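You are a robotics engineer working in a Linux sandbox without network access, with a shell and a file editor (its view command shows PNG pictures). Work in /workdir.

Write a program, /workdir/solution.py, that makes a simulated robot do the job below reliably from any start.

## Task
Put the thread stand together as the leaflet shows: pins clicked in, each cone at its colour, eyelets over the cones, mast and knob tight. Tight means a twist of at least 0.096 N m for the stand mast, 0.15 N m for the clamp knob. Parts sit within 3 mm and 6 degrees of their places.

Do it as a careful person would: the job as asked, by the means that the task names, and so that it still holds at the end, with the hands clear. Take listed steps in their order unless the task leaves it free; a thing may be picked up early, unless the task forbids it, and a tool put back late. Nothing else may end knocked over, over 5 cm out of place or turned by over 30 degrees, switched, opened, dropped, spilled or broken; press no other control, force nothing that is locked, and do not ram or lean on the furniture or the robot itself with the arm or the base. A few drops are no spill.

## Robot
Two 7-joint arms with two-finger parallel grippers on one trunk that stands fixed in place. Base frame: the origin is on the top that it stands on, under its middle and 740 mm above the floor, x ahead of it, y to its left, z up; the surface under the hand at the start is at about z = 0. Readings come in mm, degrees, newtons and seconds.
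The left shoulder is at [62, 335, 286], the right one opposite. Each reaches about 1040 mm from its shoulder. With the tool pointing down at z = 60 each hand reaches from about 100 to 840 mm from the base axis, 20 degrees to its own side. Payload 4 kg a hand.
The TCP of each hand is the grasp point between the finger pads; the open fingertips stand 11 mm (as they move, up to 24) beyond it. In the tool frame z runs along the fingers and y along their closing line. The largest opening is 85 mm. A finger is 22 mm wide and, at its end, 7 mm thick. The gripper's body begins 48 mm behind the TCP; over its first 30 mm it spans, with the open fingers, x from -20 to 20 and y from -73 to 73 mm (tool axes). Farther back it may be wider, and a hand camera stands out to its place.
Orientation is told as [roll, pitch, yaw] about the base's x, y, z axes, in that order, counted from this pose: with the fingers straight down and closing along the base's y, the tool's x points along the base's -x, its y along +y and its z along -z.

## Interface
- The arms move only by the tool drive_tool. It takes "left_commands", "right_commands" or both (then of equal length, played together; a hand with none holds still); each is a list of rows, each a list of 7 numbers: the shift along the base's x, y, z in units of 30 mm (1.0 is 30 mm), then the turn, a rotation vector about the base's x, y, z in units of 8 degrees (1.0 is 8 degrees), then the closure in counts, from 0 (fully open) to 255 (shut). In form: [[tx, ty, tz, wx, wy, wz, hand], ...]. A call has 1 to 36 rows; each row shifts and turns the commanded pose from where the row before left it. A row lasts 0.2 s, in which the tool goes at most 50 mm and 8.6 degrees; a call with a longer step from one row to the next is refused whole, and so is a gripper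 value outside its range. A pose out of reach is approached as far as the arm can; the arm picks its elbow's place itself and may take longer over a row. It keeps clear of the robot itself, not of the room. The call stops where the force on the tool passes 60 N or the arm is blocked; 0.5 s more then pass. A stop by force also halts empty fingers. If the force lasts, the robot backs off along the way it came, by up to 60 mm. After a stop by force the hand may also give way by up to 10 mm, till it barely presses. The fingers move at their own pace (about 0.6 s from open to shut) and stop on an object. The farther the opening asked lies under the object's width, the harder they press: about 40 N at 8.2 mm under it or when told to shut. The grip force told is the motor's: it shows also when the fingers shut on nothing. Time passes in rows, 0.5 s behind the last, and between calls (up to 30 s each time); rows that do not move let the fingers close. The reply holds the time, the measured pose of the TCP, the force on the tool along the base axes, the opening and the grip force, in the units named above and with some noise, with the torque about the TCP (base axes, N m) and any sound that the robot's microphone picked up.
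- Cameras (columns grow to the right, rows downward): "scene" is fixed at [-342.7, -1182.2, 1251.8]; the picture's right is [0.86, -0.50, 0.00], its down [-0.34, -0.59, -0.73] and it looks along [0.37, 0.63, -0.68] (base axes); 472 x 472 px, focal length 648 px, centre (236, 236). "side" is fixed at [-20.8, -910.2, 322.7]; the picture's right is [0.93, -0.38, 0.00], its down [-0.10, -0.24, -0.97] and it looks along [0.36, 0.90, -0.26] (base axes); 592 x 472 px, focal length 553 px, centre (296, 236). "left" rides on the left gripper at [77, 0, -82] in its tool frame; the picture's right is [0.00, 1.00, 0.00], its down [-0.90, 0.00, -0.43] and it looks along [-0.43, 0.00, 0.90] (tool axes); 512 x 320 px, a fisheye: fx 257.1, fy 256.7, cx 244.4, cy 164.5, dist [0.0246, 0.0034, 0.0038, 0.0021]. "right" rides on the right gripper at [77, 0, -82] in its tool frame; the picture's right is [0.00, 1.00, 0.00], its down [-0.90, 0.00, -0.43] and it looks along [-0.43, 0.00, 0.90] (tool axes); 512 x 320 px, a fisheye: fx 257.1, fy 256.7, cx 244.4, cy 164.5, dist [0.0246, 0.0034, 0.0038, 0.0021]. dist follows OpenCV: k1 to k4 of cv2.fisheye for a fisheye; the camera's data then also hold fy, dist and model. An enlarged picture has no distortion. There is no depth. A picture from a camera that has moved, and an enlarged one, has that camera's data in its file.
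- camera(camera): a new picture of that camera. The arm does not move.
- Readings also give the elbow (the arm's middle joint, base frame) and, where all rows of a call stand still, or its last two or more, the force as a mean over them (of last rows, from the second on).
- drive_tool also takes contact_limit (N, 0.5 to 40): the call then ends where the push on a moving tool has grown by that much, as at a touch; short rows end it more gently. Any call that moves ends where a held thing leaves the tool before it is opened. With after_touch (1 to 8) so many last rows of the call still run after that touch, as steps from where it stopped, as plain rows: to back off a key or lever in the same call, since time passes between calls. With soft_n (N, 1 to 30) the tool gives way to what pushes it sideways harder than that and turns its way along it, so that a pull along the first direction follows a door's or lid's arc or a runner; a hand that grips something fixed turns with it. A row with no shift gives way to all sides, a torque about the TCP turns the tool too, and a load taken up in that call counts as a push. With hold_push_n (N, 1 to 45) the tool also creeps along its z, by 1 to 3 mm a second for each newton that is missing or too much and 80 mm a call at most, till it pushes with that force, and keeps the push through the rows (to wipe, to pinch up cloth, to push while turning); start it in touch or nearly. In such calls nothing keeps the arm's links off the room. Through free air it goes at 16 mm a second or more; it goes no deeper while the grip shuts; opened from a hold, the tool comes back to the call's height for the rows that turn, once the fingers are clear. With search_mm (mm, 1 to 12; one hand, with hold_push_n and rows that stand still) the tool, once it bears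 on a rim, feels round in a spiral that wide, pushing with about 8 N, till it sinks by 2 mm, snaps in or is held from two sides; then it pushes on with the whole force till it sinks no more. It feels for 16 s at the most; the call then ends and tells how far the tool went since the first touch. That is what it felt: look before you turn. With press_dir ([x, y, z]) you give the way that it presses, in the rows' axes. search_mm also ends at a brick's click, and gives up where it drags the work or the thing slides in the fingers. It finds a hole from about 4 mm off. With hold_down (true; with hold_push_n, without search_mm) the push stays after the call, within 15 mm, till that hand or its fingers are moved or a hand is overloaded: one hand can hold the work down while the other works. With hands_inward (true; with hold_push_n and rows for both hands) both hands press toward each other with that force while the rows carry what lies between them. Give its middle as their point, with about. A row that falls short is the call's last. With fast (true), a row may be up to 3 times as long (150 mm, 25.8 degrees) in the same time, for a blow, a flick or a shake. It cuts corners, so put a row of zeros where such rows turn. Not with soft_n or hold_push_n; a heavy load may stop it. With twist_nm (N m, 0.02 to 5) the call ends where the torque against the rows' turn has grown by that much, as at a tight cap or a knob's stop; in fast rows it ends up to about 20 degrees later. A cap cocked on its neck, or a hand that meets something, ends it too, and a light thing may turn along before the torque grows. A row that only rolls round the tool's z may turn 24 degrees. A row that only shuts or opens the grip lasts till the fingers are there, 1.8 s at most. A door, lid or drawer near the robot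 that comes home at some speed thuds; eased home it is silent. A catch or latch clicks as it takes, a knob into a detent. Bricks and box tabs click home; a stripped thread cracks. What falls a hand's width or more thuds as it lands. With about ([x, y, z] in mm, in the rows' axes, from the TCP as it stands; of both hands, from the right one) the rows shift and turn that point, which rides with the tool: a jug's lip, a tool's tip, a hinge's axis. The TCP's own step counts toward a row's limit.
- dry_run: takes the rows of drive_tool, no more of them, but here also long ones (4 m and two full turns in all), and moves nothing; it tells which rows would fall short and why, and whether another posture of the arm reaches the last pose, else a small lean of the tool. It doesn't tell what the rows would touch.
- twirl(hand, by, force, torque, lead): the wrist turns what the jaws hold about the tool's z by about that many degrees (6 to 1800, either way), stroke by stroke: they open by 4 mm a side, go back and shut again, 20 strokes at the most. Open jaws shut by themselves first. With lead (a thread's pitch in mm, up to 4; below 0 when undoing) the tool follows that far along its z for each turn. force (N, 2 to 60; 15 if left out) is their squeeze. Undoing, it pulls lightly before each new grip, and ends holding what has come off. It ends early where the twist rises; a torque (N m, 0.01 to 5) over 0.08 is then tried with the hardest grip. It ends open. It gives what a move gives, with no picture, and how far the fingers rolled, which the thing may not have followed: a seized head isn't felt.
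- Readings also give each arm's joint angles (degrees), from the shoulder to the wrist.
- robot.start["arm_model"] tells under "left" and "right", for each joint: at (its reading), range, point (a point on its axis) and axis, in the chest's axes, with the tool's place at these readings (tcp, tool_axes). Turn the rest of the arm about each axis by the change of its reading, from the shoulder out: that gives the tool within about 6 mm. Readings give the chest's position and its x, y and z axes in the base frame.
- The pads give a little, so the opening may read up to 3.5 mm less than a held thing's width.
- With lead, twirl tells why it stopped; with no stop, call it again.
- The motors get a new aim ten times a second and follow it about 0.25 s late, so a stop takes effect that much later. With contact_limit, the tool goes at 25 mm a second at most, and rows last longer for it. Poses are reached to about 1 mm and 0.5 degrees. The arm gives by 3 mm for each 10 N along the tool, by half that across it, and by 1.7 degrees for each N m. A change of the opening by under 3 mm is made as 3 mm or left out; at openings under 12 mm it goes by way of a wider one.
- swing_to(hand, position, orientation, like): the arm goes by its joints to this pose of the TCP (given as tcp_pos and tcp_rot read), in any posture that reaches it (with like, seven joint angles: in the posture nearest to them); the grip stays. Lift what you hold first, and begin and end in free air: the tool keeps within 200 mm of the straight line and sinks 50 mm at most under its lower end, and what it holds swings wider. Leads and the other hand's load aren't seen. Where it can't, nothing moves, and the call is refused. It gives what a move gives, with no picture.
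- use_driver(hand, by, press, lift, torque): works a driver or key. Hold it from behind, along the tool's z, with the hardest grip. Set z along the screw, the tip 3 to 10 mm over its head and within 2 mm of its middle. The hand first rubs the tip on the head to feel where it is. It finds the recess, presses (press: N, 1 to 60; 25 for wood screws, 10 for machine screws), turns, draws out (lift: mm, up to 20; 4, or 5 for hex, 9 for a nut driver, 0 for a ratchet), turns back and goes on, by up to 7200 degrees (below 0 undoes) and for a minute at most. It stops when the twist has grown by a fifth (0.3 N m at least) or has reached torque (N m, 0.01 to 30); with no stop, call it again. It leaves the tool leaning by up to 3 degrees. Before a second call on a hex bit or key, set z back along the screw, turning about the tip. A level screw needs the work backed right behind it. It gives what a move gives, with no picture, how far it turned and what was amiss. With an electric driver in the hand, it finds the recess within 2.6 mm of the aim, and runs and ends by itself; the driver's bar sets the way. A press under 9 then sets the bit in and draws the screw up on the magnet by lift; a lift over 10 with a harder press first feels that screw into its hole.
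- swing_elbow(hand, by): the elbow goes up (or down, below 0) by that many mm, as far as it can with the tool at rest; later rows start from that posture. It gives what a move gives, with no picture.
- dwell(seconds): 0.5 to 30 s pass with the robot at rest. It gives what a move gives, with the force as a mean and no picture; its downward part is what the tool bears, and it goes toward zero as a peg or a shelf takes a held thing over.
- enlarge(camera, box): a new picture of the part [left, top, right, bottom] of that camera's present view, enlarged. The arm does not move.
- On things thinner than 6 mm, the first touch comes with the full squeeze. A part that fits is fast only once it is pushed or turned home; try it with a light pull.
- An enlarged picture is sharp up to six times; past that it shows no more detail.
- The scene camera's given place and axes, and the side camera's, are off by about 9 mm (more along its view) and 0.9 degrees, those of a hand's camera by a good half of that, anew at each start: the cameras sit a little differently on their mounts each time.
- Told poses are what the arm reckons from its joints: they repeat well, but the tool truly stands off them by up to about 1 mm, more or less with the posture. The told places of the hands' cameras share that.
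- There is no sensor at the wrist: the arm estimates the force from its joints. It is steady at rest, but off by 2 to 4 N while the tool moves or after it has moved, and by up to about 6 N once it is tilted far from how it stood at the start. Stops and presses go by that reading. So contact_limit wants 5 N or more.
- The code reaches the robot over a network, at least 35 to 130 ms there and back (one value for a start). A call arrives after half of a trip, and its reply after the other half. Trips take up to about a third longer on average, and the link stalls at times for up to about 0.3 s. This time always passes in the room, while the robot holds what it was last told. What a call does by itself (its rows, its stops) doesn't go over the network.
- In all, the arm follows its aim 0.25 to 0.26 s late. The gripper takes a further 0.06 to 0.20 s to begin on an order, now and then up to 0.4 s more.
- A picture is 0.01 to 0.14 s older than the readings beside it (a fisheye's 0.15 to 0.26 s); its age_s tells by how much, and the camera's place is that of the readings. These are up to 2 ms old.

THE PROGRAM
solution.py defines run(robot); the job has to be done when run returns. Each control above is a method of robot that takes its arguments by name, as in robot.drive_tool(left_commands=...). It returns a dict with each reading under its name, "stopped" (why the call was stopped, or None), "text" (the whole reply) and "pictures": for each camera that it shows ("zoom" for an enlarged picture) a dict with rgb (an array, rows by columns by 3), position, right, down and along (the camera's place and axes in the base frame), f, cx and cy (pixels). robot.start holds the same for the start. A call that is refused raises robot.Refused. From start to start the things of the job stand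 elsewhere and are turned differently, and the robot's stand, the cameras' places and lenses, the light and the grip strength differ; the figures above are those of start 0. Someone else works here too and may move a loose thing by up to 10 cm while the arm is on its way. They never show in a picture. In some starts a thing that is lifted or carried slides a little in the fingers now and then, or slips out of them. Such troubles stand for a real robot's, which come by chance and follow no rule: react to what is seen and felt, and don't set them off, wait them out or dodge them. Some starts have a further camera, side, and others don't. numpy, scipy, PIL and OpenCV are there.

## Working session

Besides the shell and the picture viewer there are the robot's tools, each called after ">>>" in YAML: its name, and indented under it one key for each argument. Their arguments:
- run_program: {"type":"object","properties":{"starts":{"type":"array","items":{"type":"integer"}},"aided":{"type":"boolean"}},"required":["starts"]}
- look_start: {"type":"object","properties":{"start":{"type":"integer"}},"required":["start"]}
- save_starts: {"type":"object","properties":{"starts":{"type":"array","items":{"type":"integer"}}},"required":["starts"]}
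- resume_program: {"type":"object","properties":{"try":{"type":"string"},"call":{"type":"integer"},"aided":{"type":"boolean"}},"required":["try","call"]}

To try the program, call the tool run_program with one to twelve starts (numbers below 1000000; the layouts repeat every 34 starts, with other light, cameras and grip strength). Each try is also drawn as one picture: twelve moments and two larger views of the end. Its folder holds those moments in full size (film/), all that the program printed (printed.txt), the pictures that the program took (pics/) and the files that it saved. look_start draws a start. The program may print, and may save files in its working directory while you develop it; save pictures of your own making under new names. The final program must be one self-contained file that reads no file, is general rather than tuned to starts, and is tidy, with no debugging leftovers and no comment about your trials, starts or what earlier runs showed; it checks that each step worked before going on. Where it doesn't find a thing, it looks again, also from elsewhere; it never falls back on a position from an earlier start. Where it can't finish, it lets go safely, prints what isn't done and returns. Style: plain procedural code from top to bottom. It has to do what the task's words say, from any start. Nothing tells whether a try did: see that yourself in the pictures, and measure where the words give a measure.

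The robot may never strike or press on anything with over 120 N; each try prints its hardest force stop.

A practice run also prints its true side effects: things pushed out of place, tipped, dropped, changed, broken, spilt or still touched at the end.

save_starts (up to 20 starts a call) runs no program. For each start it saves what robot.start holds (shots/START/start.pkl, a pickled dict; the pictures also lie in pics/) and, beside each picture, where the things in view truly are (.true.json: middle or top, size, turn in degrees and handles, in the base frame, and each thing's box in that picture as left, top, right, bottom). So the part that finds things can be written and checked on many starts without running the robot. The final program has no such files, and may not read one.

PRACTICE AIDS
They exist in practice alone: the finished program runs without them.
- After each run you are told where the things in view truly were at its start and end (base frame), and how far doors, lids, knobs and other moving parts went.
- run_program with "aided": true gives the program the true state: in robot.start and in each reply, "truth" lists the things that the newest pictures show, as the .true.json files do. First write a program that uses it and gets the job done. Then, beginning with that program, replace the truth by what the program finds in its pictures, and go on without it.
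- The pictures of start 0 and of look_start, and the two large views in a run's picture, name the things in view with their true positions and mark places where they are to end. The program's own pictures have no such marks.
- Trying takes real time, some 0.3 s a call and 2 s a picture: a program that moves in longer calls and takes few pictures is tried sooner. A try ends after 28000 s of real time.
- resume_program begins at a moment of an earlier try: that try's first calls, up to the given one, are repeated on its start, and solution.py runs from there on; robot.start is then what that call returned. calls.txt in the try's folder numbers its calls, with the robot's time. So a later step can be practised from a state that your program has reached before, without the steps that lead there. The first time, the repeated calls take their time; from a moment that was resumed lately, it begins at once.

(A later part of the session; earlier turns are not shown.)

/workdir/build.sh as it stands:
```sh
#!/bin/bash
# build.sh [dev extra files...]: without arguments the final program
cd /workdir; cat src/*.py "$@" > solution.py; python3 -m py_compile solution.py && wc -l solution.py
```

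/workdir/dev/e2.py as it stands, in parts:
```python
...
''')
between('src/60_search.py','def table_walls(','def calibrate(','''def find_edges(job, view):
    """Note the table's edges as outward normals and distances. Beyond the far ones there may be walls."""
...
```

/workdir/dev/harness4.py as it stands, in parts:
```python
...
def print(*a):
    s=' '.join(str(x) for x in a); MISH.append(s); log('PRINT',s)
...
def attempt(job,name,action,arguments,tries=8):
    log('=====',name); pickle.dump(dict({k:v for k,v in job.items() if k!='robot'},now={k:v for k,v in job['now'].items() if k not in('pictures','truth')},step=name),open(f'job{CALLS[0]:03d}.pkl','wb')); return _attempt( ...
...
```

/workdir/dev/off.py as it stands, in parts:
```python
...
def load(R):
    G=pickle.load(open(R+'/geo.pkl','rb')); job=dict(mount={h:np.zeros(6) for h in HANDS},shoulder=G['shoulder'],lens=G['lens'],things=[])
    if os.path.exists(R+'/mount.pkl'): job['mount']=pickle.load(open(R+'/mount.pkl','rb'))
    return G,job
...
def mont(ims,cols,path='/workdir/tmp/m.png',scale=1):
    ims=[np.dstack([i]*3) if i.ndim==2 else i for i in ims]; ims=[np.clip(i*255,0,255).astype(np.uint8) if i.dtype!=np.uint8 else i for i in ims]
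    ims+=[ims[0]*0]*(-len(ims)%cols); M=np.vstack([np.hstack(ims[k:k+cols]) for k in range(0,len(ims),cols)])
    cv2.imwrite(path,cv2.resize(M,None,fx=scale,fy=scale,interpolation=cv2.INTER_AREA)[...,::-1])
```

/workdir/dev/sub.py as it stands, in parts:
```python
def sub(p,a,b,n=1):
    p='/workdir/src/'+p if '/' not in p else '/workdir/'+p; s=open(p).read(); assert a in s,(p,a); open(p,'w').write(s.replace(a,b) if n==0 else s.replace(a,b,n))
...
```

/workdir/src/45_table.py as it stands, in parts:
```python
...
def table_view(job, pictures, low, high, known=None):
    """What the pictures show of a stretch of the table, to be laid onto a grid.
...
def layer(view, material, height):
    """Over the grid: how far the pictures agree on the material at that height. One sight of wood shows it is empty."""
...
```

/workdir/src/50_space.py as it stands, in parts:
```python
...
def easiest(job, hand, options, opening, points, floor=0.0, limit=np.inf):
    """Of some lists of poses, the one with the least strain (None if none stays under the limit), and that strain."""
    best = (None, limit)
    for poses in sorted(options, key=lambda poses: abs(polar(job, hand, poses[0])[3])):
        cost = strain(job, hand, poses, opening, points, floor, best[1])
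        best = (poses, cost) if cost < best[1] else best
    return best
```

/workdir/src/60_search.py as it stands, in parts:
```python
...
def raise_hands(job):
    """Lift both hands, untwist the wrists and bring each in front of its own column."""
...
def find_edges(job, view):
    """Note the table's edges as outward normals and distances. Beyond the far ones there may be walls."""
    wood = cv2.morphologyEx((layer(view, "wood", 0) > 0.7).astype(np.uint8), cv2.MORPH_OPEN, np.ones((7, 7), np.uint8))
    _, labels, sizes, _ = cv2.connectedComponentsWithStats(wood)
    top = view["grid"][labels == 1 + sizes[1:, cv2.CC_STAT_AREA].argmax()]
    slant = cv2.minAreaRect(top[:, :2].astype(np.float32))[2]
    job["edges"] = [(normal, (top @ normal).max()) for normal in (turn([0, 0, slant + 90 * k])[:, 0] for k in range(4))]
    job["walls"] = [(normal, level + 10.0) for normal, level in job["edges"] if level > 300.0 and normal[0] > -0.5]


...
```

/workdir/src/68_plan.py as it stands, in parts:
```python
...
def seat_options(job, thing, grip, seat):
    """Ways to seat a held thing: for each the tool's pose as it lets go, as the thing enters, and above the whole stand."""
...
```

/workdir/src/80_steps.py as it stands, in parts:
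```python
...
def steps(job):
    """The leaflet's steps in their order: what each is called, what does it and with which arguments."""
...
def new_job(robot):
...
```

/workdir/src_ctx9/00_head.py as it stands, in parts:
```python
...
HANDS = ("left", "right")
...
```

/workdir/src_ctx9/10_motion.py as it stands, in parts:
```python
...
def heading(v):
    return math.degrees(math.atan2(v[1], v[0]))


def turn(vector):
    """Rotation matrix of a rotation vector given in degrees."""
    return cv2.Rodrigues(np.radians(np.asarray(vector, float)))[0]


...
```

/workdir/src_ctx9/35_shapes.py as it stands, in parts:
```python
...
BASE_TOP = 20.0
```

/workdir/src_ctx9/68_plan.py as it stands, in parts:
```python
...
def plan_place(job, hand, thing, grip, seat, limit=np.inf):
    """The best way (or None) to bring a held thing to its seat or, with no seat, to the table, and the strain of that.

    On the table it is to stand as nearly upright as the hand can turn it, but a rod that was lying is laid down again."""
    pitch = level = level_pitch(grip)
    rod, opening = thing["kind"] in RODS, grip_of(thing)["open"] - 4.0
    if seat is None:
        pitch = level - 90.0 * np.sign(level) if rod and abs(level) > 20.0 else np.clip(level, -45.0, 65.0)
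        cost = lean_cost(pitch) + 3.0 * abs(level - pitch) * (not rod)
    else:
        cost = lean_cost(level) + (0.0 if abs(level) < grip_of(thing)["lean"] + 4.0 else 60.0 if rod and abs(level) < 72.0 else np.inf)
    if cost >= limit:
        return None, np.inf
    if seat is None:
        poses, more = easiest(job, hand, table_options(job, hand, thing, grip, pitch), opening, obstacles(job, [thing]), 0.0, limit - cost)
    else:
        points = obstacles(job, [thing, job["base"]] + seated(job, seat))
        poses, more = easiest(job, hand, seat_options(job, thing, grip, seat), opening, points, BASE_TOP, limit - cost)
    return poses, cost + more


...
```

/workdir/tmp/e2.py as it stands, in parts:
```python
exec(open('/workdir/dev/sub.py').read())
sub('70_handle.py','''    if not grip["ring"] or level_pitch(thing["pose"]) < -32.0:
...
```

```bash
cd /workdir && cat dev/v2.py dev/t8.py dev/E dev/L dev/x8.py dev/res.py; ls runs/034_start18/view* runs/034_start17/view* runs/034_start19/view* runs/034_start24/view*; df -h . | tail -1
```

```text
exec(open('/workdir/dev/off.py').read())
ims=[]
for a in sys.argv[1:]:
    f,kind=a.split(':'); D=pickle.load(open(f'/workdir/runs/{f}.pkl','rb')); JJ=pickle.load(open(sorted(glob.glob('/workdir/runs/'+f.split('/')[0]+'/job*.pkl'),key=os.path.getmtime)[-1],'rb'))
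    job=dict(mount=D['mount'],things=D['things'],shoulder=D['shoulder'],base=D['things'][0],edges=JJ.get('edges',[])); t0=time.time()
    v=table_view(job,D['P'],D['low'],D['high'],D['known']); pose,sure=spot(job,v,kind,obstacles(job),True)
    if pose is None: print(a,None); continue
    print(a,len(D['P']),middle_of(SHAPES[kind],pose).round(),'tilt %.0f sure %.2f %.0fs'%(np.degrees(np.arccos(np.clip(pose[1][2,2],-1,1))),sure,time.time()-t0))
    m=middle_of(SHAPES[kind],pose); p=min(D['P'],key=lambda p:np.linalg.norm(unit(m-p['position'])-p['along'])); c=project(camera_of(p,job['mount'][p['hand']]),m); k=int(p['f']*.6)
    ims.append(cv2.resize(cv2.getRectSubPix(overlay(job,p,SHAPES[kind],pose),(k,k),tuple(map(float,c))),(260,260),interpolation=cv2.INTER_AREA))
mont(ims,5)
exec(open('/workdir/dev/off.py').read())
# planner on the surveyed layouts of batch 024/025
for R in sys.argv[1:]:
    fs=sorted(glob.glob(f'/workdir/runs/{R}/job*.pkl')); job=pickle.load(open(fs[1],'rb')) 
    if not any(t['on'] for t in job['things']): continue
    job.update(shunned={h:[] for h in HANDS},colours=COLOURS); out=[]; t0=time.time()
    for name,action,args in steps(job):
        kind=args[0] if len(args)==2 else {'click_pin':'pin','screw_mast':'mast','lay_bar':'bar','clamp_bar':'knob'}[action.__name__]; seat=args[-1]
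        for goal in (seat,None):
            plans=[(*plan(job,t,goal),t) for t in job['things'] if t['kind']==kind and t['on'] in('table','rack')]
            if not plans: break
            c,h,pk,pl,t=min(plans,key=lambda e:e[0])
            if h: break
        if not plans: out.append(kind[:3]+' LOST'); continue
        out.append(f"{kind[:3]} {'T'*(goal is None)}{h and h[0]}{c:.0f}"+(f"p{tool_angles(pk[0][1])[1]:.0f}" if h and abs(tool_angles(pk[0][1])[1])>1 else '')); t.update(on='stand',pose=upright(*seat))
    stand=seated(job,np.array([0,56.])); bar=joined(job['base']['pose'],upright(0,56,220)); out.append(str([round(float(easiest(job,h,fork_options(bar),FORK+24,obstacles(job,stand),20)[1]),0) for h in HANDS]))
    print(R[-7:],' '.join(out),round(time.time()-t0))
#!/bin/bash
# compact event log
grep -E "DROP|PRINT|FAILED|found|PUT DOWN|Trace|Error" runs/$1/log.txt | sed -E 's/ +/ /g; s/PRINT //; s/the //g' | cut -c1-${W:-110} | awk '{k=$0; sub(/^\[[0-9 ]*\] */,"",k); if(k==p||k==q){n++}else{if(n)print "   +"n; n=0; print $0}; q=p; p=k} END{if(n)print "   +"n}'
#!/bin/bash
grep -v -E "spot|mount" /workdir/runs/$1/log.txt | sed -E "s/stopped in row ([0-9]+) \([a-z]+ hand\): the force on the tool changed by as much[^'\"]*/touch@\1/; s/ +/ /g; s/\[ /[/g" | cut -c1-${W:-190}


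RNG=[None]; DROP={'pin':.3,'pad':.2,'insert':.3,'cone':.3,'mast':.6,'bar':.7,'knob':.7}; _travel=travel; _bring2=bring_over; WANT=[False]
def bring_over(job,hand,thing,seat):
    WANT[0]=not thing.get('dropped') and RNG[0].random()<DROP[thing['kind'].split()[-1]]; thing['dropped']=True
    return _bring2(job,hand,thing,seat)
def travel(job,hand,goal):
    t=held_by(job,hand)
    if t and WANT[0]:
        WANT[0]=False; job['aim'][hand]=None; poses=next(routes(job,hand,goal),None)
        if poses:
            n=int(len(poses)*RNG[0].uniform(0,1.)); keep=job['closure'][hand]; rows=rows_for(job,hand,poses[:n+4])[:30]; rows=[list(r) for r in rows]+[[0.]*6+[keep] for _ in range(5)]
            for r in rows[min(n,29):]: r[6]=closure_for(job['now'][hand+'_opening']+14)
            call(job,'drive_tool',**{hand+'_commands':rows}); job['aim'][hand]=None
            drive(job,hand,[],still=2) if False else None
            job['closure'][hand]=closure_for(job['now'][hand+'_opening']+14); drive(job,hand,[],still=3); job['closure'][hand]=keep
            log('DROP',t['kind'],pose_of(job,t)[0]); check_hold(job,hand,drive(job,hand,[],still=4))
    return _travel(job,hand,goal)
def dev_run(robot):
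    RNG[0]=np.random.default_rng(int(abs(robot.start['left_tcp_pos'][0])*10)+SEED)
    job=new_job(robot); raise_hands(job); any(attempt(job,'look',survey,[v],1) for v in range(3)); bad=[]
    for w in steps(job):
        x=w[2][-1][0]
        if x in bad: continue
        if not attempt(job,*w):
            MISH.insert(0,'FAILED '+w[0]); log('FAILED',w[0]); bad.append(x)
            for h in HANDS: attempt(job,'clear',park,[h],2)
    for h in HANDS: attempt(job,'clear',park,[h],3)
    MISH[:]=[m for m in MISH if m.startswith('FAILED')]
SEED=0


def load_job(robot, cands):
    r=robot.dwell(seconds=0.5); best=None
    for tr,c in cands:
        for l in open(f'/workdir/runs/{tr}/log.txt'):
            if l.startswith(f'[{c} ') and '=====' in l:
                job=pickle.load(open(f'/workdir/runs/{tr}/job{c:03d}.pkl','rb'))
                d=abs(float(l.split()[1][:-1])-r['t'])+min(np.linalg.norm(job['aim'][h][0]-r[h+'_tcp_pos']) if job['aim'][h] else 5 for h in HANDS)
                if best is None or d<best[0]: best=(d,job,c,l.split('===== ')[1].strip())
    d,job,c,name=best; job.update(robot=robot,now=r); CALLS[0]=c+1; J['job']=job
    if 'mirror' not in job: job['mirror']={'left':np.ones(7),'right':A([-1,1,-1,1,-1,1,-1.])}
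    log('resumed',name,d); return job,[s[0] for s in steps(job)].index(name)
runs/034_start17/view037.pkl
runs/034_start17/view089.pkl
runs/034_start17/view251.pkl
runs/034_start17/view525.pkl
runs/034_start17/view537.pkl
runs/034_start17/view571.pkl
runs/034_start17/view650.pkl
runs/034_start17/view725.pkl
runs/034_start17/view734.pkl
runs/034_start17/view766.pkl
runs/034_start17/view787.pkl
runs/034_start17/view797.pkl
runs/034_start17/view810.pkl
runs/034_start17/view824.pkl
runs/034_start17/view860.pkl
runs/034_start17/view878.pkl
runs/034_start17/view888.pkl
runs/034_start17/view909.pkl
runs/034_start18/view034.pkl
runs/034_start18/view086.pkl
runs/034_start18/view1010.pkl
runs/034_start18/view1022.pkl
runs/034_start18/view1056.pkl
runs/034_start18/view1069.pkl
runs/034_start18/view1086.pkl
runs/034_start18/view1098.pkl
runs/034_start18/view1110.pkl
runs/034_start18/view1138.pkl
runs/034_start18/view1149.pkl
runs/034_start18/view1158.pkl
runs/034_start18/view116.pkl
runs/034_start18/view1162.pkl
runs/034_start18/view128.pkl
runs/034_start18/view185.pkl
runs/034_start18/view200.pkl
runs/034_start18/view212.pkl
runs/034_start18/view249.pkl
runs/034_start18/view264.pkl
runs/034_start18/view279.pkl
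runs/034_start18/view290.pkl
runs/034_start18/view301.pkl
runs/034_start18/view336.pkl
runs/034_start18/view345.pkl
runs/034_start18/view362.pkl
runs/034_start18/view370.pkl
runs/034_start18/view384.pkl
runs/034_start18/view411.pkl
runs/034_start18/view420.pkl
runs/034_start18/view448.pkl
runs/034_start18/view459.pkl
runs/034_start18/view470.pkl
runs/034_start18/view482.pkl
runs/034_start18/view519.pkl
runs/034_start18/view530.pkl
runs/034_start18/view541.pkl
runs/034_start18/view552.pkl
runs/034_start18/view563.pkl
runs/034_start18/view627.pkl
runs/034_start18/view639.pkl
runs/034_start18/view713.pkl
runs/034_start18/view770.pkl
runs/034_start18/view853.pkl
runs/034_start19/view037.pkl
runs/034_start19/view089.pkl
runs/034_start19/view1006.pkl
runs/034_start19/view1017.pkl
runs/034_start19/view1031.pkl
runs/034_start19/view1040.pkl
runs/034_start19/view1077.pkl
runs/034_start19/view1093.pkl
runs/034_start19/view1109.pkl
runs/034_start19/view1120.pkl
runs/034_start19/view113.pkl
runs/034_start19/view1131.pkl
runs/034_start19/view125.pkl
runs/034_start19/view1511.pkl
runs/034_start19/view1520.pkl
runs/034_start19/view157.pkl
runs/034_start19/view1601.pkl
runs/034_start19/view1613.pkl
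runs/034_start19/view1693.pkl
runs/034_start19/view1702.pkl
runs/034_start19/view174.pkl
runs/034_start19/view1798.pkl
runs/034_start19/view1807.pkl
runs/034_start19/view1839.pkl
runs/034_start19/view1853.pkl
runs/034_start19/view1862.pkl
runs/034_start19/view1871.pkl
runs/034_start19/view1900.pkl
runs/034_start19/view191.pkl
runs/034_start19/view1916.pkl
runs/034_start19/view1922.pkl
runs/034_start19/view1934.pkl
runs/034_start19/view1943.pkl
runs/034_start19/view1971.pkl
runs/034_start19/view1980.pkl
runs/034_start19/view2012.pkl
runs/034_start19/view2026.pkl
runs/034_start19/view203.pkl
runs/034_start19/view2038.pkl
runs/034_start19/view2050.pkl
runs/034_start19/view2062.pkl
runs/034_start19/view2094.pkl
runs/034_start19/view2108.pkl
runs/034_start19/view2120.pkl
runs/034_start19/view214.pkl
runs/034_start19/view2159.pkl
runs/034_start19/view2168.pkl
runs/034_start19/view2194.pkl
runs/034_start19/view2205.pkl
runs/034_start19/view2219.pkl
runs/034_start19/view2231.pkl
runs/034_start19/view2240.pkl
runs/034_start19/view2272.pkl
runs/034_start19/view2286.pkl
runs/034_start19/view2295.pkl
runs/034_start19/view2303.pkl
runs/034_start19/view2337.pkl
runs/034_start19/view2346.pkl
runs/034_start19/view246.pkl
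runs/034_start19/view2525.pkl
runs/034_start19/view2559.pkl
runs/034_start19/view2590.pkl
runs/034_start19/view2601.pkl
runs/034_start19/view261.pkl
runs/034_start19/view2610.pkl
runs/034_start19/view2642.pkl
runs/034_start19/view2679.pkl
runs/034_start19/view2690.pkl
runs/034_start19/view2716.pkl
runs/034_start19/view2727.pkl
runs/034_start19/view2759.pkl
runs/034_start19/view2773.pkl
runs/034_start19/view279.pkl
runs/034_start19/view2810.pkl
runs/034_start19/view2824.pkl
runs/034_start19/view2833.pkl
runs/034_start19/view2859.pkl
runs/034_start19/view2873.pkl
runs/034_start19/view2905.pkl
runs/034_start19/view2939.pkl
runs/034_start19/view2953.pkl
runs/034_start19/view2962.pkl
runs/034_start19/view2974.pkl
runs/034_start19/view3000.pkl
runs/034_start19/view301.pkl
runs/034_start19/view3034.pkl
runs/034_start19/view3073.pkl
runs/034_start19/view3082.pkl
runs/034_start19/view3117.pkl
runs/034_start19/view3148.pkl
runs/034_start19/view3162.pkl
runs/034_start19/view3171.pkl
runs/034_start19/view3180.pkl
runs/034_start19/view319.pkl
runs/034_start19/view3192.pkl
runs/034_start19/view415.pkl
runs/034_start19/view424.pkl
runs/034_start19/view959.pkl
runs/034_start19/view971.pkl
runs/034_start19/view997.pkl
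runs/034_start24/view034.pkl
runs/034_start24/view086.pkl
runs/034_start24/view1016.pkl
runs/034_start24/view1019.pkl
runs/034_start24/view1053.pkl
runs/034_start24/view1071.pkl
runs/034_start24/view1089.pkl
runs/034_start24/view1107.pkl
runs/034_start24/view1125.pkl
runs/034_start24/view1157.pkl
runs/034_start24/view1178.pkl
runs/034_start24/view1184.pkl
runs/034_start24/view1199.pkl
runs/034_start24/view1217.pkl
runs/034_start24/view1239.pkl
runs/034_start24/view1257.pkl
runs/034_start24/view1289.pkl
runs/034_start24/view1295.pkl
runs/034_start24/view1313.pkl
runs/034_start24/view1325.pkl
runs/034_start24/view1340.pkl
runs/034_start24/view1372.pkl
runs/034_start24/view1390.pkl
runs/034_start24/view1408.pkl
runs/034_start24/view1426.pkl
runs/034_start24/view1444.pkl
runs/034_start24/view1462.pkl
runs/034_start24/view1480.pkl
runs/034_start24/view1512.pkl
runs/034_start24/view1533.pkl
runs/034_start24/view1551.pkl
runs/034_start24/view1569.pkl
runs/034_start24/view1578.pkl
runs/034_start24/view1610.pkl
runs/034_start24/view1619.pkl
runs/034_start24/view1634.pkl
runs/034_start24/view1653.pkl
runs/034_start24/view1671.pkl
runs/034_start24/view1694.pkl
runs/034_start24/view1700.pkl
runs/034_start24/view1729.pkl
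runs/034_start24/view1745.pkl
runs/034_start24/view1760.pkl
runs/034_start24/view1780.pkl
runs/034_start24/view1789.pkl
runs/034_start24/view1818.pkl
runs/034_start24/view1837.pkl
runs/034_start24/view1852.pkl
runs/034_start24/view1864.pkl
runs/034_start24/view1876.pkl
runs/034_start24/view1904.pkl
runs/034_start24/view1911.pkl
runs/034_start24/view1941.pkl
runs/034_start24/view1947.pkl
runs/034_start24/view1962.pkl
runs/034_start24/view1980.pkl
runs/034_start24/view1998.pkl
runs/034_start24/view2027.pkl
runs/034_start24/view2042.pkl
runs/034_start24/view2057.pkl
runs/034_start24/view2069.pkl
runs/034_start24/view2087.pkl
runs/034_start24/view2105.pkl
runs/034_start24/view2120.pkl
runs/034_start24/view2149.pkl
runs/034_start24/view2165.pkl
runs/034_start24/view2174.pkl
runs/034_start24/view2184.pkl
runs/034_start24/view2195.pkl
runs/034_start24/view2226.pkl
runs/034_start24/view2232.pkl
runs/034_start24/view2246.pkl
runs/034_start24/view2257.pkl
runs/034_start24/view2272.pkl
runs/034_start24/view2339.pkl
runs/034_start24/view2403.pkl
runs/034_start24/view2412.pkl
runs/034_start24/view2478.pkl
runs/034_start24/view2487.pkl
runs/034_start24/view2520.pkl
runs/034_start24/view2529.pkl
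runs/034_start24/view255.pkl
runs/034_start24/view2559.pkl
runs/034_start24/view2568.pkl
runs/034_start24/view2599.pkl
runs/034_start24/view2608.pkl
runs/034_start24/view2640.pkl
runs/034_start24/view267.pkl
runs/034_start24/view2707.pkl
runs/034_start24/view2761.pkl
runs/034_start24/view2770.pkl
runs/034_start24/view2798.pkl
runs/034_start24/view2813.pkl
runs/034_start24/view2825.pkl
runs/034_start24/view2843.pkl
runs/034_start24/view2861.pkl
runs/034_start24/view288.pkl
runs/034_start24/view2893.pkl
runs/034_start24/view2911.pkl
runs/034_start24/view2920.pkl
runs/034_start24/view2932.pkl
runs/034_start24/view2941.pkl
runs/034_start24/view2960.pkl
runs/034_start24/view2976.pkl
runs/034_start24/view300.pkl
runs/034_start24/view3009.pkl
runs/034_start24/view3021.pkl
runs/034_start24/view3033.pkl
runs/034_start24/view3050.pkl
runs/034_start24/view3069.pkl
runs/034_start24/view3097.pkl
runs/034_start24/view3102.pkl
runs/034_start24/view3112.pkl
runs/034_start24/view3129.pkl
runs/034_start24/view3135.pkl
runs/034_start24/view3159.pkl
runs/034_start24/view3171.pkl
runs/034_start24/view3203.pkl
runs/034_start24/view3217.pkl
runs/034_start24/view3235.pkl
runs/034_start24/view3256.pkl
runs/034_start24/view3274.pkl
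runs/034_start24/view3306.pkl
runs/034_start24/view3315.pkl
runs/034_start24/view3333.pkl
runs/034_start24/view3348.pkl
runs/034_start24/view3366.pkl
runs/034_start24/view3386.pkl
runs/034_start24/view3392.pkl
runs/034_start24/view3418.pkl
runs/034_start24/view3433.pkl
runs/034_start24/view3439.pkl
runs/034_start24/view3453.pkl
runs/034_start24/view3471.pkl
runs/034_start24/view3503.pkl
runs/034_start24/view3512.pkl
runs/034_start24/view3524.pkl
runs/034_start24/view3542.pkl
runs/034_start24/view3554.pkl
runs/034_start24/view3573.pkl
runs/034_start24/view3579.pkl
runs/034_start24/view3608.pkl
runs/034_start24/view3626.pkl
runs/034_start24/view3644.pkl
runs/034_start24/view3666.pkl
runs/034_start24/view3686.pkl
runs/034_start24/view3716.pkl
runs/034_start24/view3731.pkl
runs/034_start24/view3737.pkl
runs/034_start24/view3748.pkl
runs/034_start24/view3754.pkl
runs/034_start24/view3767.pkl
runs/034_start24/view3770.pkl
runs/034_start24/view3788.pkl
runs/034_start24/view3794.pkl
runs/034_start24/view3823.pkl
runs/034_start24/view3837.pkl
runs/034_start24/view3843.pkl
runs/034_start24/view614.pkl
runs/034_start24/view707.pkl
runs/034_start24/view719.pkl
runs/034_start24/view748.pkl
runs/034_start24/view766.pkl
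runs/034_start24/view778.pkl
runs/034_start24/view796.pkl
runs/034_start24/view799.pkl
runs/034_start24/view836.pkl
runs/034_start24/view847.pkl
runs/034_start24/view856.pkl
runs/034_start24/view873.pkl
runs/034_start24/view879.pkl
runs/034_start24/view912.pkl
runs/034_start24/view962.pkl
/dev/vda        252G   13G   69G  16% /
```

```bash
cd /workdir; timeout 550 python3 dev/v2.py 034_start17/view766:mast 034_start18/view249:pin 034_start18/view336:pin 034_start18/view1056:mast 034_start19/view157:pin 034_start19/view246:pin 034_start24/view1157:pad 2>&1 | tail -20
```

```text
034_start17/view766:mast 10 [ -58. -253.    8.] tilt 90 sure 0.46 44s
034_start18/view249:pin 10 [266. 105.  23.] tilt 90 sure 0.33 18s
034_start18/view336:pin 10 [395. -67.   3.] tilt 90 sure 0.57 18s
034_start18/view1056:mast 10 [ 313. -123.   39.] tilt 83 sure 0.20 47s
034_start19/view157:pin 10 [493. 650.   3.] tilt 90 sure 0.60 17s
034_start19/view246:pin 10 [241. -26.  18.] tilt 91 sure 0.31 19s
034_start24/view1157:pad 9 [ -47. -192.   24.] tilt 48 sure 0.45 26s
```

```bash
cd /workdir && timeout 550 python3 dev/t8.py 034_start14 034_start17 034_start18 034_start19 034_start20 034_start24 2>&1 | tail
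```

```text
/workdir/src/68_plan.py:94: RuntimeWarning: invalid value encountered in scalar subtract
  poses, more = easiest(job, hand, seat_options(job, thing, grip, seat) if cost < limit else [], opening, points, BASE_TOP, limit - cost)
start14 pin r15 pin r6 pin r4 pin r20 pad r24 pad l24 pad r47p-20 pad r69p-10 ins r29 ins r18 ins r29 ins r31 red l21 gre l10 yel l24p-5 blu l6 mas r6 bar r6 kno Tr21p-5 [4.0, inf] 15
start17 pin r5 pin r3 pin r3 pin r20 pad r4 pad r3 pad r5 pad r15 ins l7 ins l4 ins l30p-10 ins r49p-10 red l3 gre l5 yel l4 blu l1 mas r1 bar l1 kno l9 [9.0, 13.0] 7
start18 pin r3 pin r3 pin r5 pin r28 pad r6 pad r9 pad l11 pad r34 ins l0 ins l4 ins r12 ins l22 red l0 gre l0 yel l3 blu l2 mas r1 bar l6 kno r1 [inf, 5.0] 6
start19 pin l7 pin r6 pin r3 pin r20 pad r7 pad l6 pad r6 pad l40 ins l13 ins l7 ins r16 ins r47p-10 red l10 gre l3 yel l28p-10 blu l7 mas r1 bar l5 kno r7 [10.0, 13.0] 10
start20 pin r7 pin r5 pin r3 pin r21 pad r5 pad r9 pad l21 pad l28 ins l8 ins l23 ins r55p-10 ins r92p-25 red l4 gre l1 yel l11 blu l5 mas r0 bar l18p-5 kno Tr27p-10 [12.0, 13.0] 13
start24 pin l8 pin l6 pin r4 pin r21 pad r10 pad r6 pad l7 pad r24 ins l15 ins r30 ins r15 ins r57p5 red l5 gre l2 yel l9 blu l8 mas r1 bar l18p5 kno Tr27p-10 [14.0, inf] 12
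```

View /workdir/tmp/m.png

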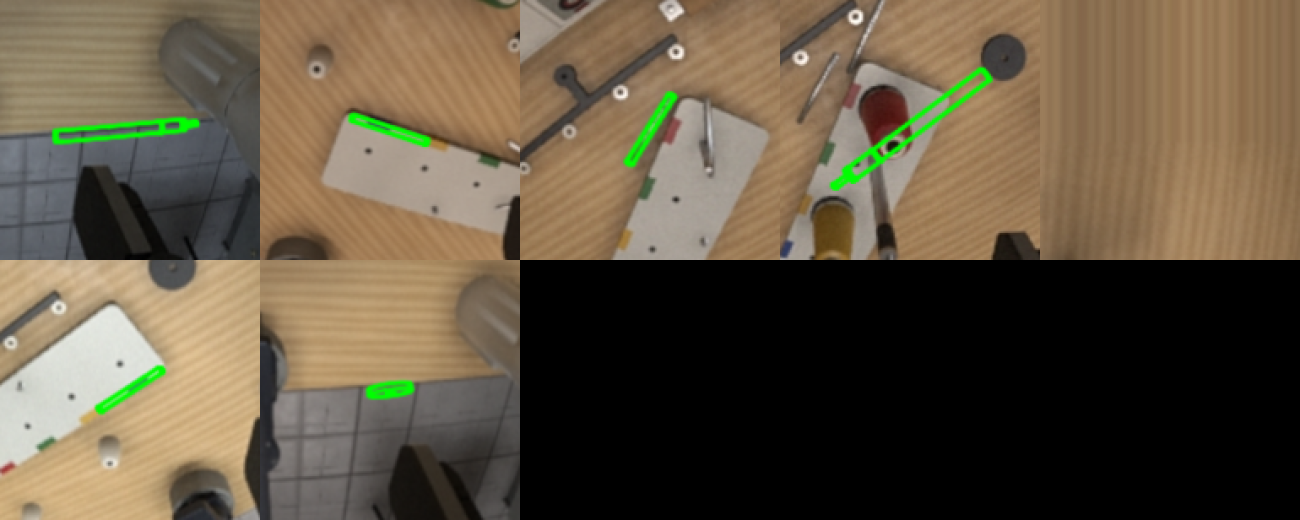

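```bash
cd /workdir && cat > dev/e14.py <<'EOF'
exec(open('/workdir/dev/off.py').read())
ims=[]
for R in sys.argv[1:]:
    fs=sorted(glob.glob(f'/workdir/runs/{R}/view*.pkl'),key=lambda f:int(f.split('view')[-1][:-4])); D=pickle.load(open(fs[1],'rb'))
    job=dict(mount=D['mount'],things=D['things'],shoulder=D['shoulder'],base=D['things'][0],edges=[])
    v=table_view(job,D['P'],D['low'],D['high']); find_edges(job,v)
    print(R,[(round(heading(n),1),round(l)) for n,l in job['edges']])
    im=cv2.cvtColor((layer(v,'wood',0)*255).astype(np.uint8),cv2.COLOR_GRAY2RGB)
    for n,l in job['edges']: im[np.abs(v['grid']@n-l)<2.5]=(255,0,0)
    ims.append(im)
mont(ims,4)
EOF
python3 dev/e14.py 034_start14 034_start17 034_start18 034_start19 034_start20 034_start24 032_start1 026_start5
```

```text
034_start14 [(90.0, 632), (180.0, 68), (-90.0, 664), (-0.0, 796)]
034_start17 [(90.0, 716), (180.0, 76), (-90.0, 568), (-0.0, 796)]
034_start18 [(90.0, 628), (180.0, 56), (-90.0, 668), (-0.0, 796)]
034_start19 [(90.0, 716), (180.0, 108), (-90.0, 572), (-0.0, 744)]
034_start20 [(90.0, 680), (180.0, 108), (-90.0, 616), (-0.0, 748)]
034_start24 [(90.0, 716), (180.0, 92), (-90.0, 524), (-0.0, 796)]
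032_start1 [(90.0, 680), (180.0, 104), (-90.0, 620), (-0.0, 748)]
026_start5 [(0.0, 936), (90.0, 492), (180.0, 200), (-90.0, 452)]
```

View /workdir/tmp/m.png

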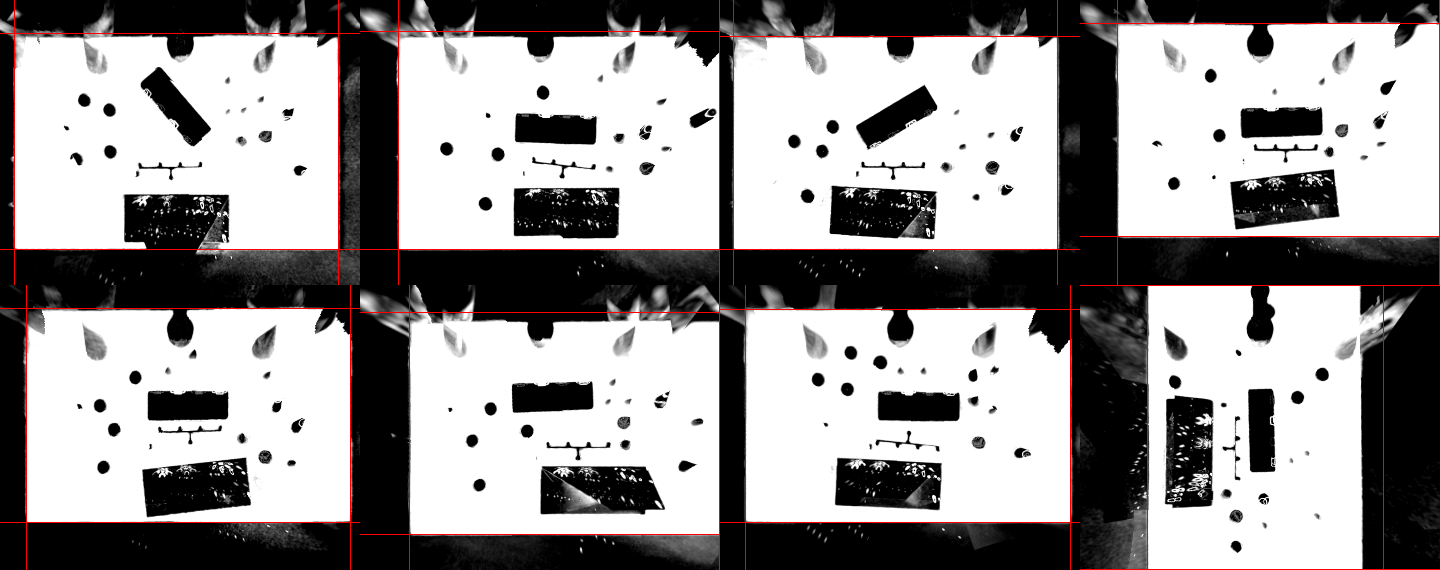

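```bash
cd /workdir && cat dev/sub.py && python3 - <<'EOF'
exec(open('/workdir/dev/sub.py').read())
sub('src/60_search.py','''    job["edges"] = [(normal, (top @ normal).max()) for normal in (turn([0, 0, slant + 90 * k])[:, 0] for k in range(4))]
''','''    job["edges"] = []
    for normal, along, _ in (turn([0, 0, slant + 90 * k]).T for k in range(4)):
        strips = np.round(top @ along / 20.0)
        job["edges"].append((normal, np.median([(top[strips == strip] @ normal).max() for strip in np.unique(strips)])))
''')
sub('src/68_plan.py','''        poses, more = easiest(job, hand, seat_options(job, thing, grip, seat) if cost < limit else [], opening, points, BASE_TOP, limit - cost)
''','''        if cost >= limit:
            return None, np.inf
        poses, more = easiest(job, hand, seat_options(job, thing, grip, seat), opening, points, BASE_TOP, limit - cost)
''')
EOF
python3 dev/e14.py 034_start14 034_start17 034_start18 034_start19 034_start20 034_start24 032_start1 026_start5
```

```text
def sub(p,a,b,n=1):
    p='/workdir/src/'+p if '/' not in p else '/workdir/'+p; s=open(p).read(); assert a in s,(p,a); open(p,'w').write(s.replace(a,b) if n==0 else s.replace(a,b,n))
def between(p,a,b,new):
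    p='/workdir/src/'+p if '/' not in p else '/workdir/'+p; s=open(p).read(); i=s.index(a); j=s.index(b,i) if b else len(s); open(p,'w').write(s[:i]+new+s[j:])
034_start14 [(90.0, 628), (180.0, 52), (-90.0, 664), (-0.0, 792)]
034_start17 [(90.0, 716), (180.0, 52), (-90.0, 564), (-0.0, 796)]
034_start18 [(90.0, 628), (180.0, 48), (-90.0, 664), (-0.0, 792)]
034_start19 [(90.0, 716), (180.0, 104), (-90.0, 568), (-0.0, 744)]
034_start20 [(90.0, 680), (180.0, 100), (-90.0, 616), (-0.0, 744)]
034_start24 [(90.0, 716), (180.0, 52), (-90.0, 520), (-0.0, 796)]
032_start1 [(90.0, 680), (180.0, 100), (-90.0, 616), (-0.0, 744)]
026_start5 [(0.0, 936), (90.0, 400), (180.0, 200), (-90.0, 448)]
```

```bash
cd /workdir && cat > dev/x10.py <<'EOF'


def dev_run(robot):
    job=new_job(robot); raise_hands(job); any(attempt(job,'look',survey,[v],1) for v in range(3))
    W=steps(job)
    for k in (0,4,8,16,17,18):
        attempt(job,*W[k],3)
    for h in HANDS: attempt(job,'clear',park,[h],3)
EOF
./build.sh dev/harness4.py dev/x10.py
```

```text
1974 solution.py
```

>>> run_program:
  starts: [12]
  aided: true

```text
start 12: the program ran to its end; ended at 794 s after 310 calls; force stops 0; side effects: none; picture: runs/036_start12/film.png
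truly, at the start (base frame, mm): stand base middle [337.0, -27.0, 17.0], turned -92.0 degrees; felt pad middle [575.0, -385.0, 5.0], turned 65.0 degrees; cone insert middle [369.0, 356.0, 22.0], turned -126.0 degrees; thread cone middle [528.0, 378.0, 54.0], turned -151.0 degrees; felt pad middle [315.0, -307.0, 5.0], turned -118.0 degrees; cone insert middle [183.0, -53.0, 22.0], turned -50.0 degrees; thread cone middle [383.0, 232.0, 54.0], turned 1.0 degrees; felt pad middle [202.0, -167.0, 5.0], turned 148.0 degrees; cone insert middle [212.0, 227.0, 22.0], turned -132.0 degrees; thread cone middle [214.0, 368.0, 54.0], turned 19.0 degrees; felt pad middle [172.0, -296.0, 5.0], turned -39.0 degrees; cone insert middle [324.0, 507.0, 22.0], turned -148.0 degrees; thread cone middle [528.0, 193.0, 54.0], turned -151.0 degrees; guide bar middle [484.0, -13.0, 5.0], turned -99.0 degrees; spool pin middle [495.0, -210.0, 56.0], turned 0.0 degrees; spool pin middle [495.0, -255.0, 56.0], turned 0.0 degrees
truly, at the end (base frame, mm): stand base middle [338.0, -27.0, 17.0], turned -92.0 degrees; felt pad middle [327.0, 93.0, 25.0], turned 110.0 degrees; cone insert middle [369.0, 356.0, 22.0], turned -126.0 degrees; thread cone middle [528.0, 378.0, 54.0], turned -151.0 degrees; felt pad middle [315.0, -307.0, 5.0], turned -118.0 degrees; cone insert middle [183.0, -53.0, 22.0], turned -50.0 degrees; thread cone middle [383.0, 232.0, 54.0], turned 1.0 degrees; felt pad middle [202.0, -167.0, 5.0], turned 148.0 degrees; cone insert middle [212.0, 227.0, 22.0], turned -132.0 degrees; thread cone middle [214.0, 368.0, 54.0], turned 19.0 degrees; felt pad middle [172.0, -296.0, 5.0], turned -39.0 degrees; cone insert middle [328.0, 93.0, 51.0], turned 136.0 degrees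; thread cone middle [528.0, 193.0, 54.0], turned -151.0 degrees; guide bar middle [354.0, -28.0, 225.0], turned -92.0 degrees; spool pin middle [327.0, 93.0, 55.0], turned -31.0 degrees; spool pin middle [495.0, -255.0, 56.0], turned 0.0 degrees
 real 953
```

```bash
cd /workdir && grep -E "=====|PADTRY|BAR|PRINT|held|fit ring|over" runs/036_start12/log.txt | sed -E 's/ +/ /g' | cut -c1-150; ./build.sh dev/harness4.py
```

```text
[8 16] ===== look
[89 126] ===== the pin at the red mark
[104 165] held pin [-0.3 -0.2 88.1] d [-0.5 -0.2 0.3] tilt 0.3 share 0.89 true off [ 0.6 0.4 -0.4] tilt 0
[108 169] held pin [-0.1 -0.1 87.8] d [ 0.2 0.1 -0.2] tilt 0.3 share 0.79 true off [-0. 0.3 -0.4] tilt 0
[110 172] fit ring [326.3 92.9 20. ] 0.0 d [-0.2 0. 0. ] share 1.00
[111 174] over [326.3 92.9 20. ]
[121 190] ===== the pad at the red mark
[135 216] held pad [ 0.9 -0.2 23.6] d [ 0.9 -0.2 -0.5] tilt -0.0 share 1.00 op 53.5 true off [-0.3 0.4 -0.3] tilt 0
[139 222] held pad [ 0.9 -0.2 23.7] d [-0.1 -0. 0.1] tilt -0.2 share 1.00 op 53.5 true off [ 0.3 -0.4 -0.1] tilt 0
[141 225] fit ring [327.2 93.6 105.3] 0.0 d [0.7 0.9 0. ] share 1.00
[142 226] over [327.2 93.6 105.3]
[148 233] held pad [ 1. -0.2 23.5] d [ 0.1 0. -0.2] tilt 0.2 share 0.99 op 53.5 true off [ 0.4 0.3 -0.3] tilt 0
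[148 233] PADTRY right 0 y -0.2 ok share 0.99 r [327. 92.9 122.7] [ 0.4 0.3 -121.7] F[-0.4 1.1 0.
[153 242] ===== the insert at the red mark
[171 273] held insert [-0. -0.1 28.8] d [ 0.3 -0.1 -0. ] tilt 0.1 share 1.00 true off [-0.4 -0.1 0.2] tilt 0
[175 279] held insert [-0. -0.1 28.7] d [ 0. 0. -0.] tilt 0.2 share 0.97 true off [ 0. 0.1 -0. ] tilt 0
[177 282] fit ring [327.7 93.8 104.9] 0.0 d [1.4 1.1 0. ] share 1.00
[178 283] over [327.7 93.8 104.9]
[187 299] ===== the mast
[208 332] held mast [ -0.1 -0.1 182. ] d [-0. -0.1 -0.1] tilt 0.1 share 0.95 
[212 337] held mast [ -0. 0. 181.9] d [ 0. 0.1 -0. ] tilt 0.2 share 0.95 
[214 340] fit ring [379.4 -28.4 33.9] 0.0 d [0.2 0.3 0. ] share 1.00
[215 342] over [379.4 -28.4 33.9]
[228 477] ===== the guide bar
[240 501] held bar [24.2 0.1 25.8] d [-0. 0.1 -0.3] tilt 0.4 share 1.00 true off [-0.1 -0.5 0.1] tilt 0
[244 505] held bar [24.2 0. 25.9] d [-0. -0. 0.1] tilt 0.0 share 0.98 true off [ 0.6 -0.5 0. ] tilt 0
[246 508] fit ring [379.2 -28.3 242.1] 0.0 d [0.2 0.4 0. ] share 1.00
[247 509] over [379.2 -28.3 242.1]
[255 521] BAR askew 0.22 [('stand base', None, 0), ('guide bar', None, 8)]
[255 521] ===== the knob
[272 552] held knob [ 0.4 -0.1 27.3] d [ 0.6 -0.1 -0.3] tilt 0.4 share 0.94 
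[276 558] held knob [ 0.7 -0.1 26.9] d [ 0.3 -0.1 -0.4] tilt 0.2 share 0.94 
[278 560] fit ring [379.3 -28.4 241.8] 0.0 d [ 0. -0.3 0. ] share 0.93
[279 562] over [379.3 -28.4 241.8]
[304 785] BAR askew -0.06 [('stand base', None, 0), ('guide bar', None, 0)]
[304 785] ===== clear
[308 792] ===== clear
1966 solution.py
```

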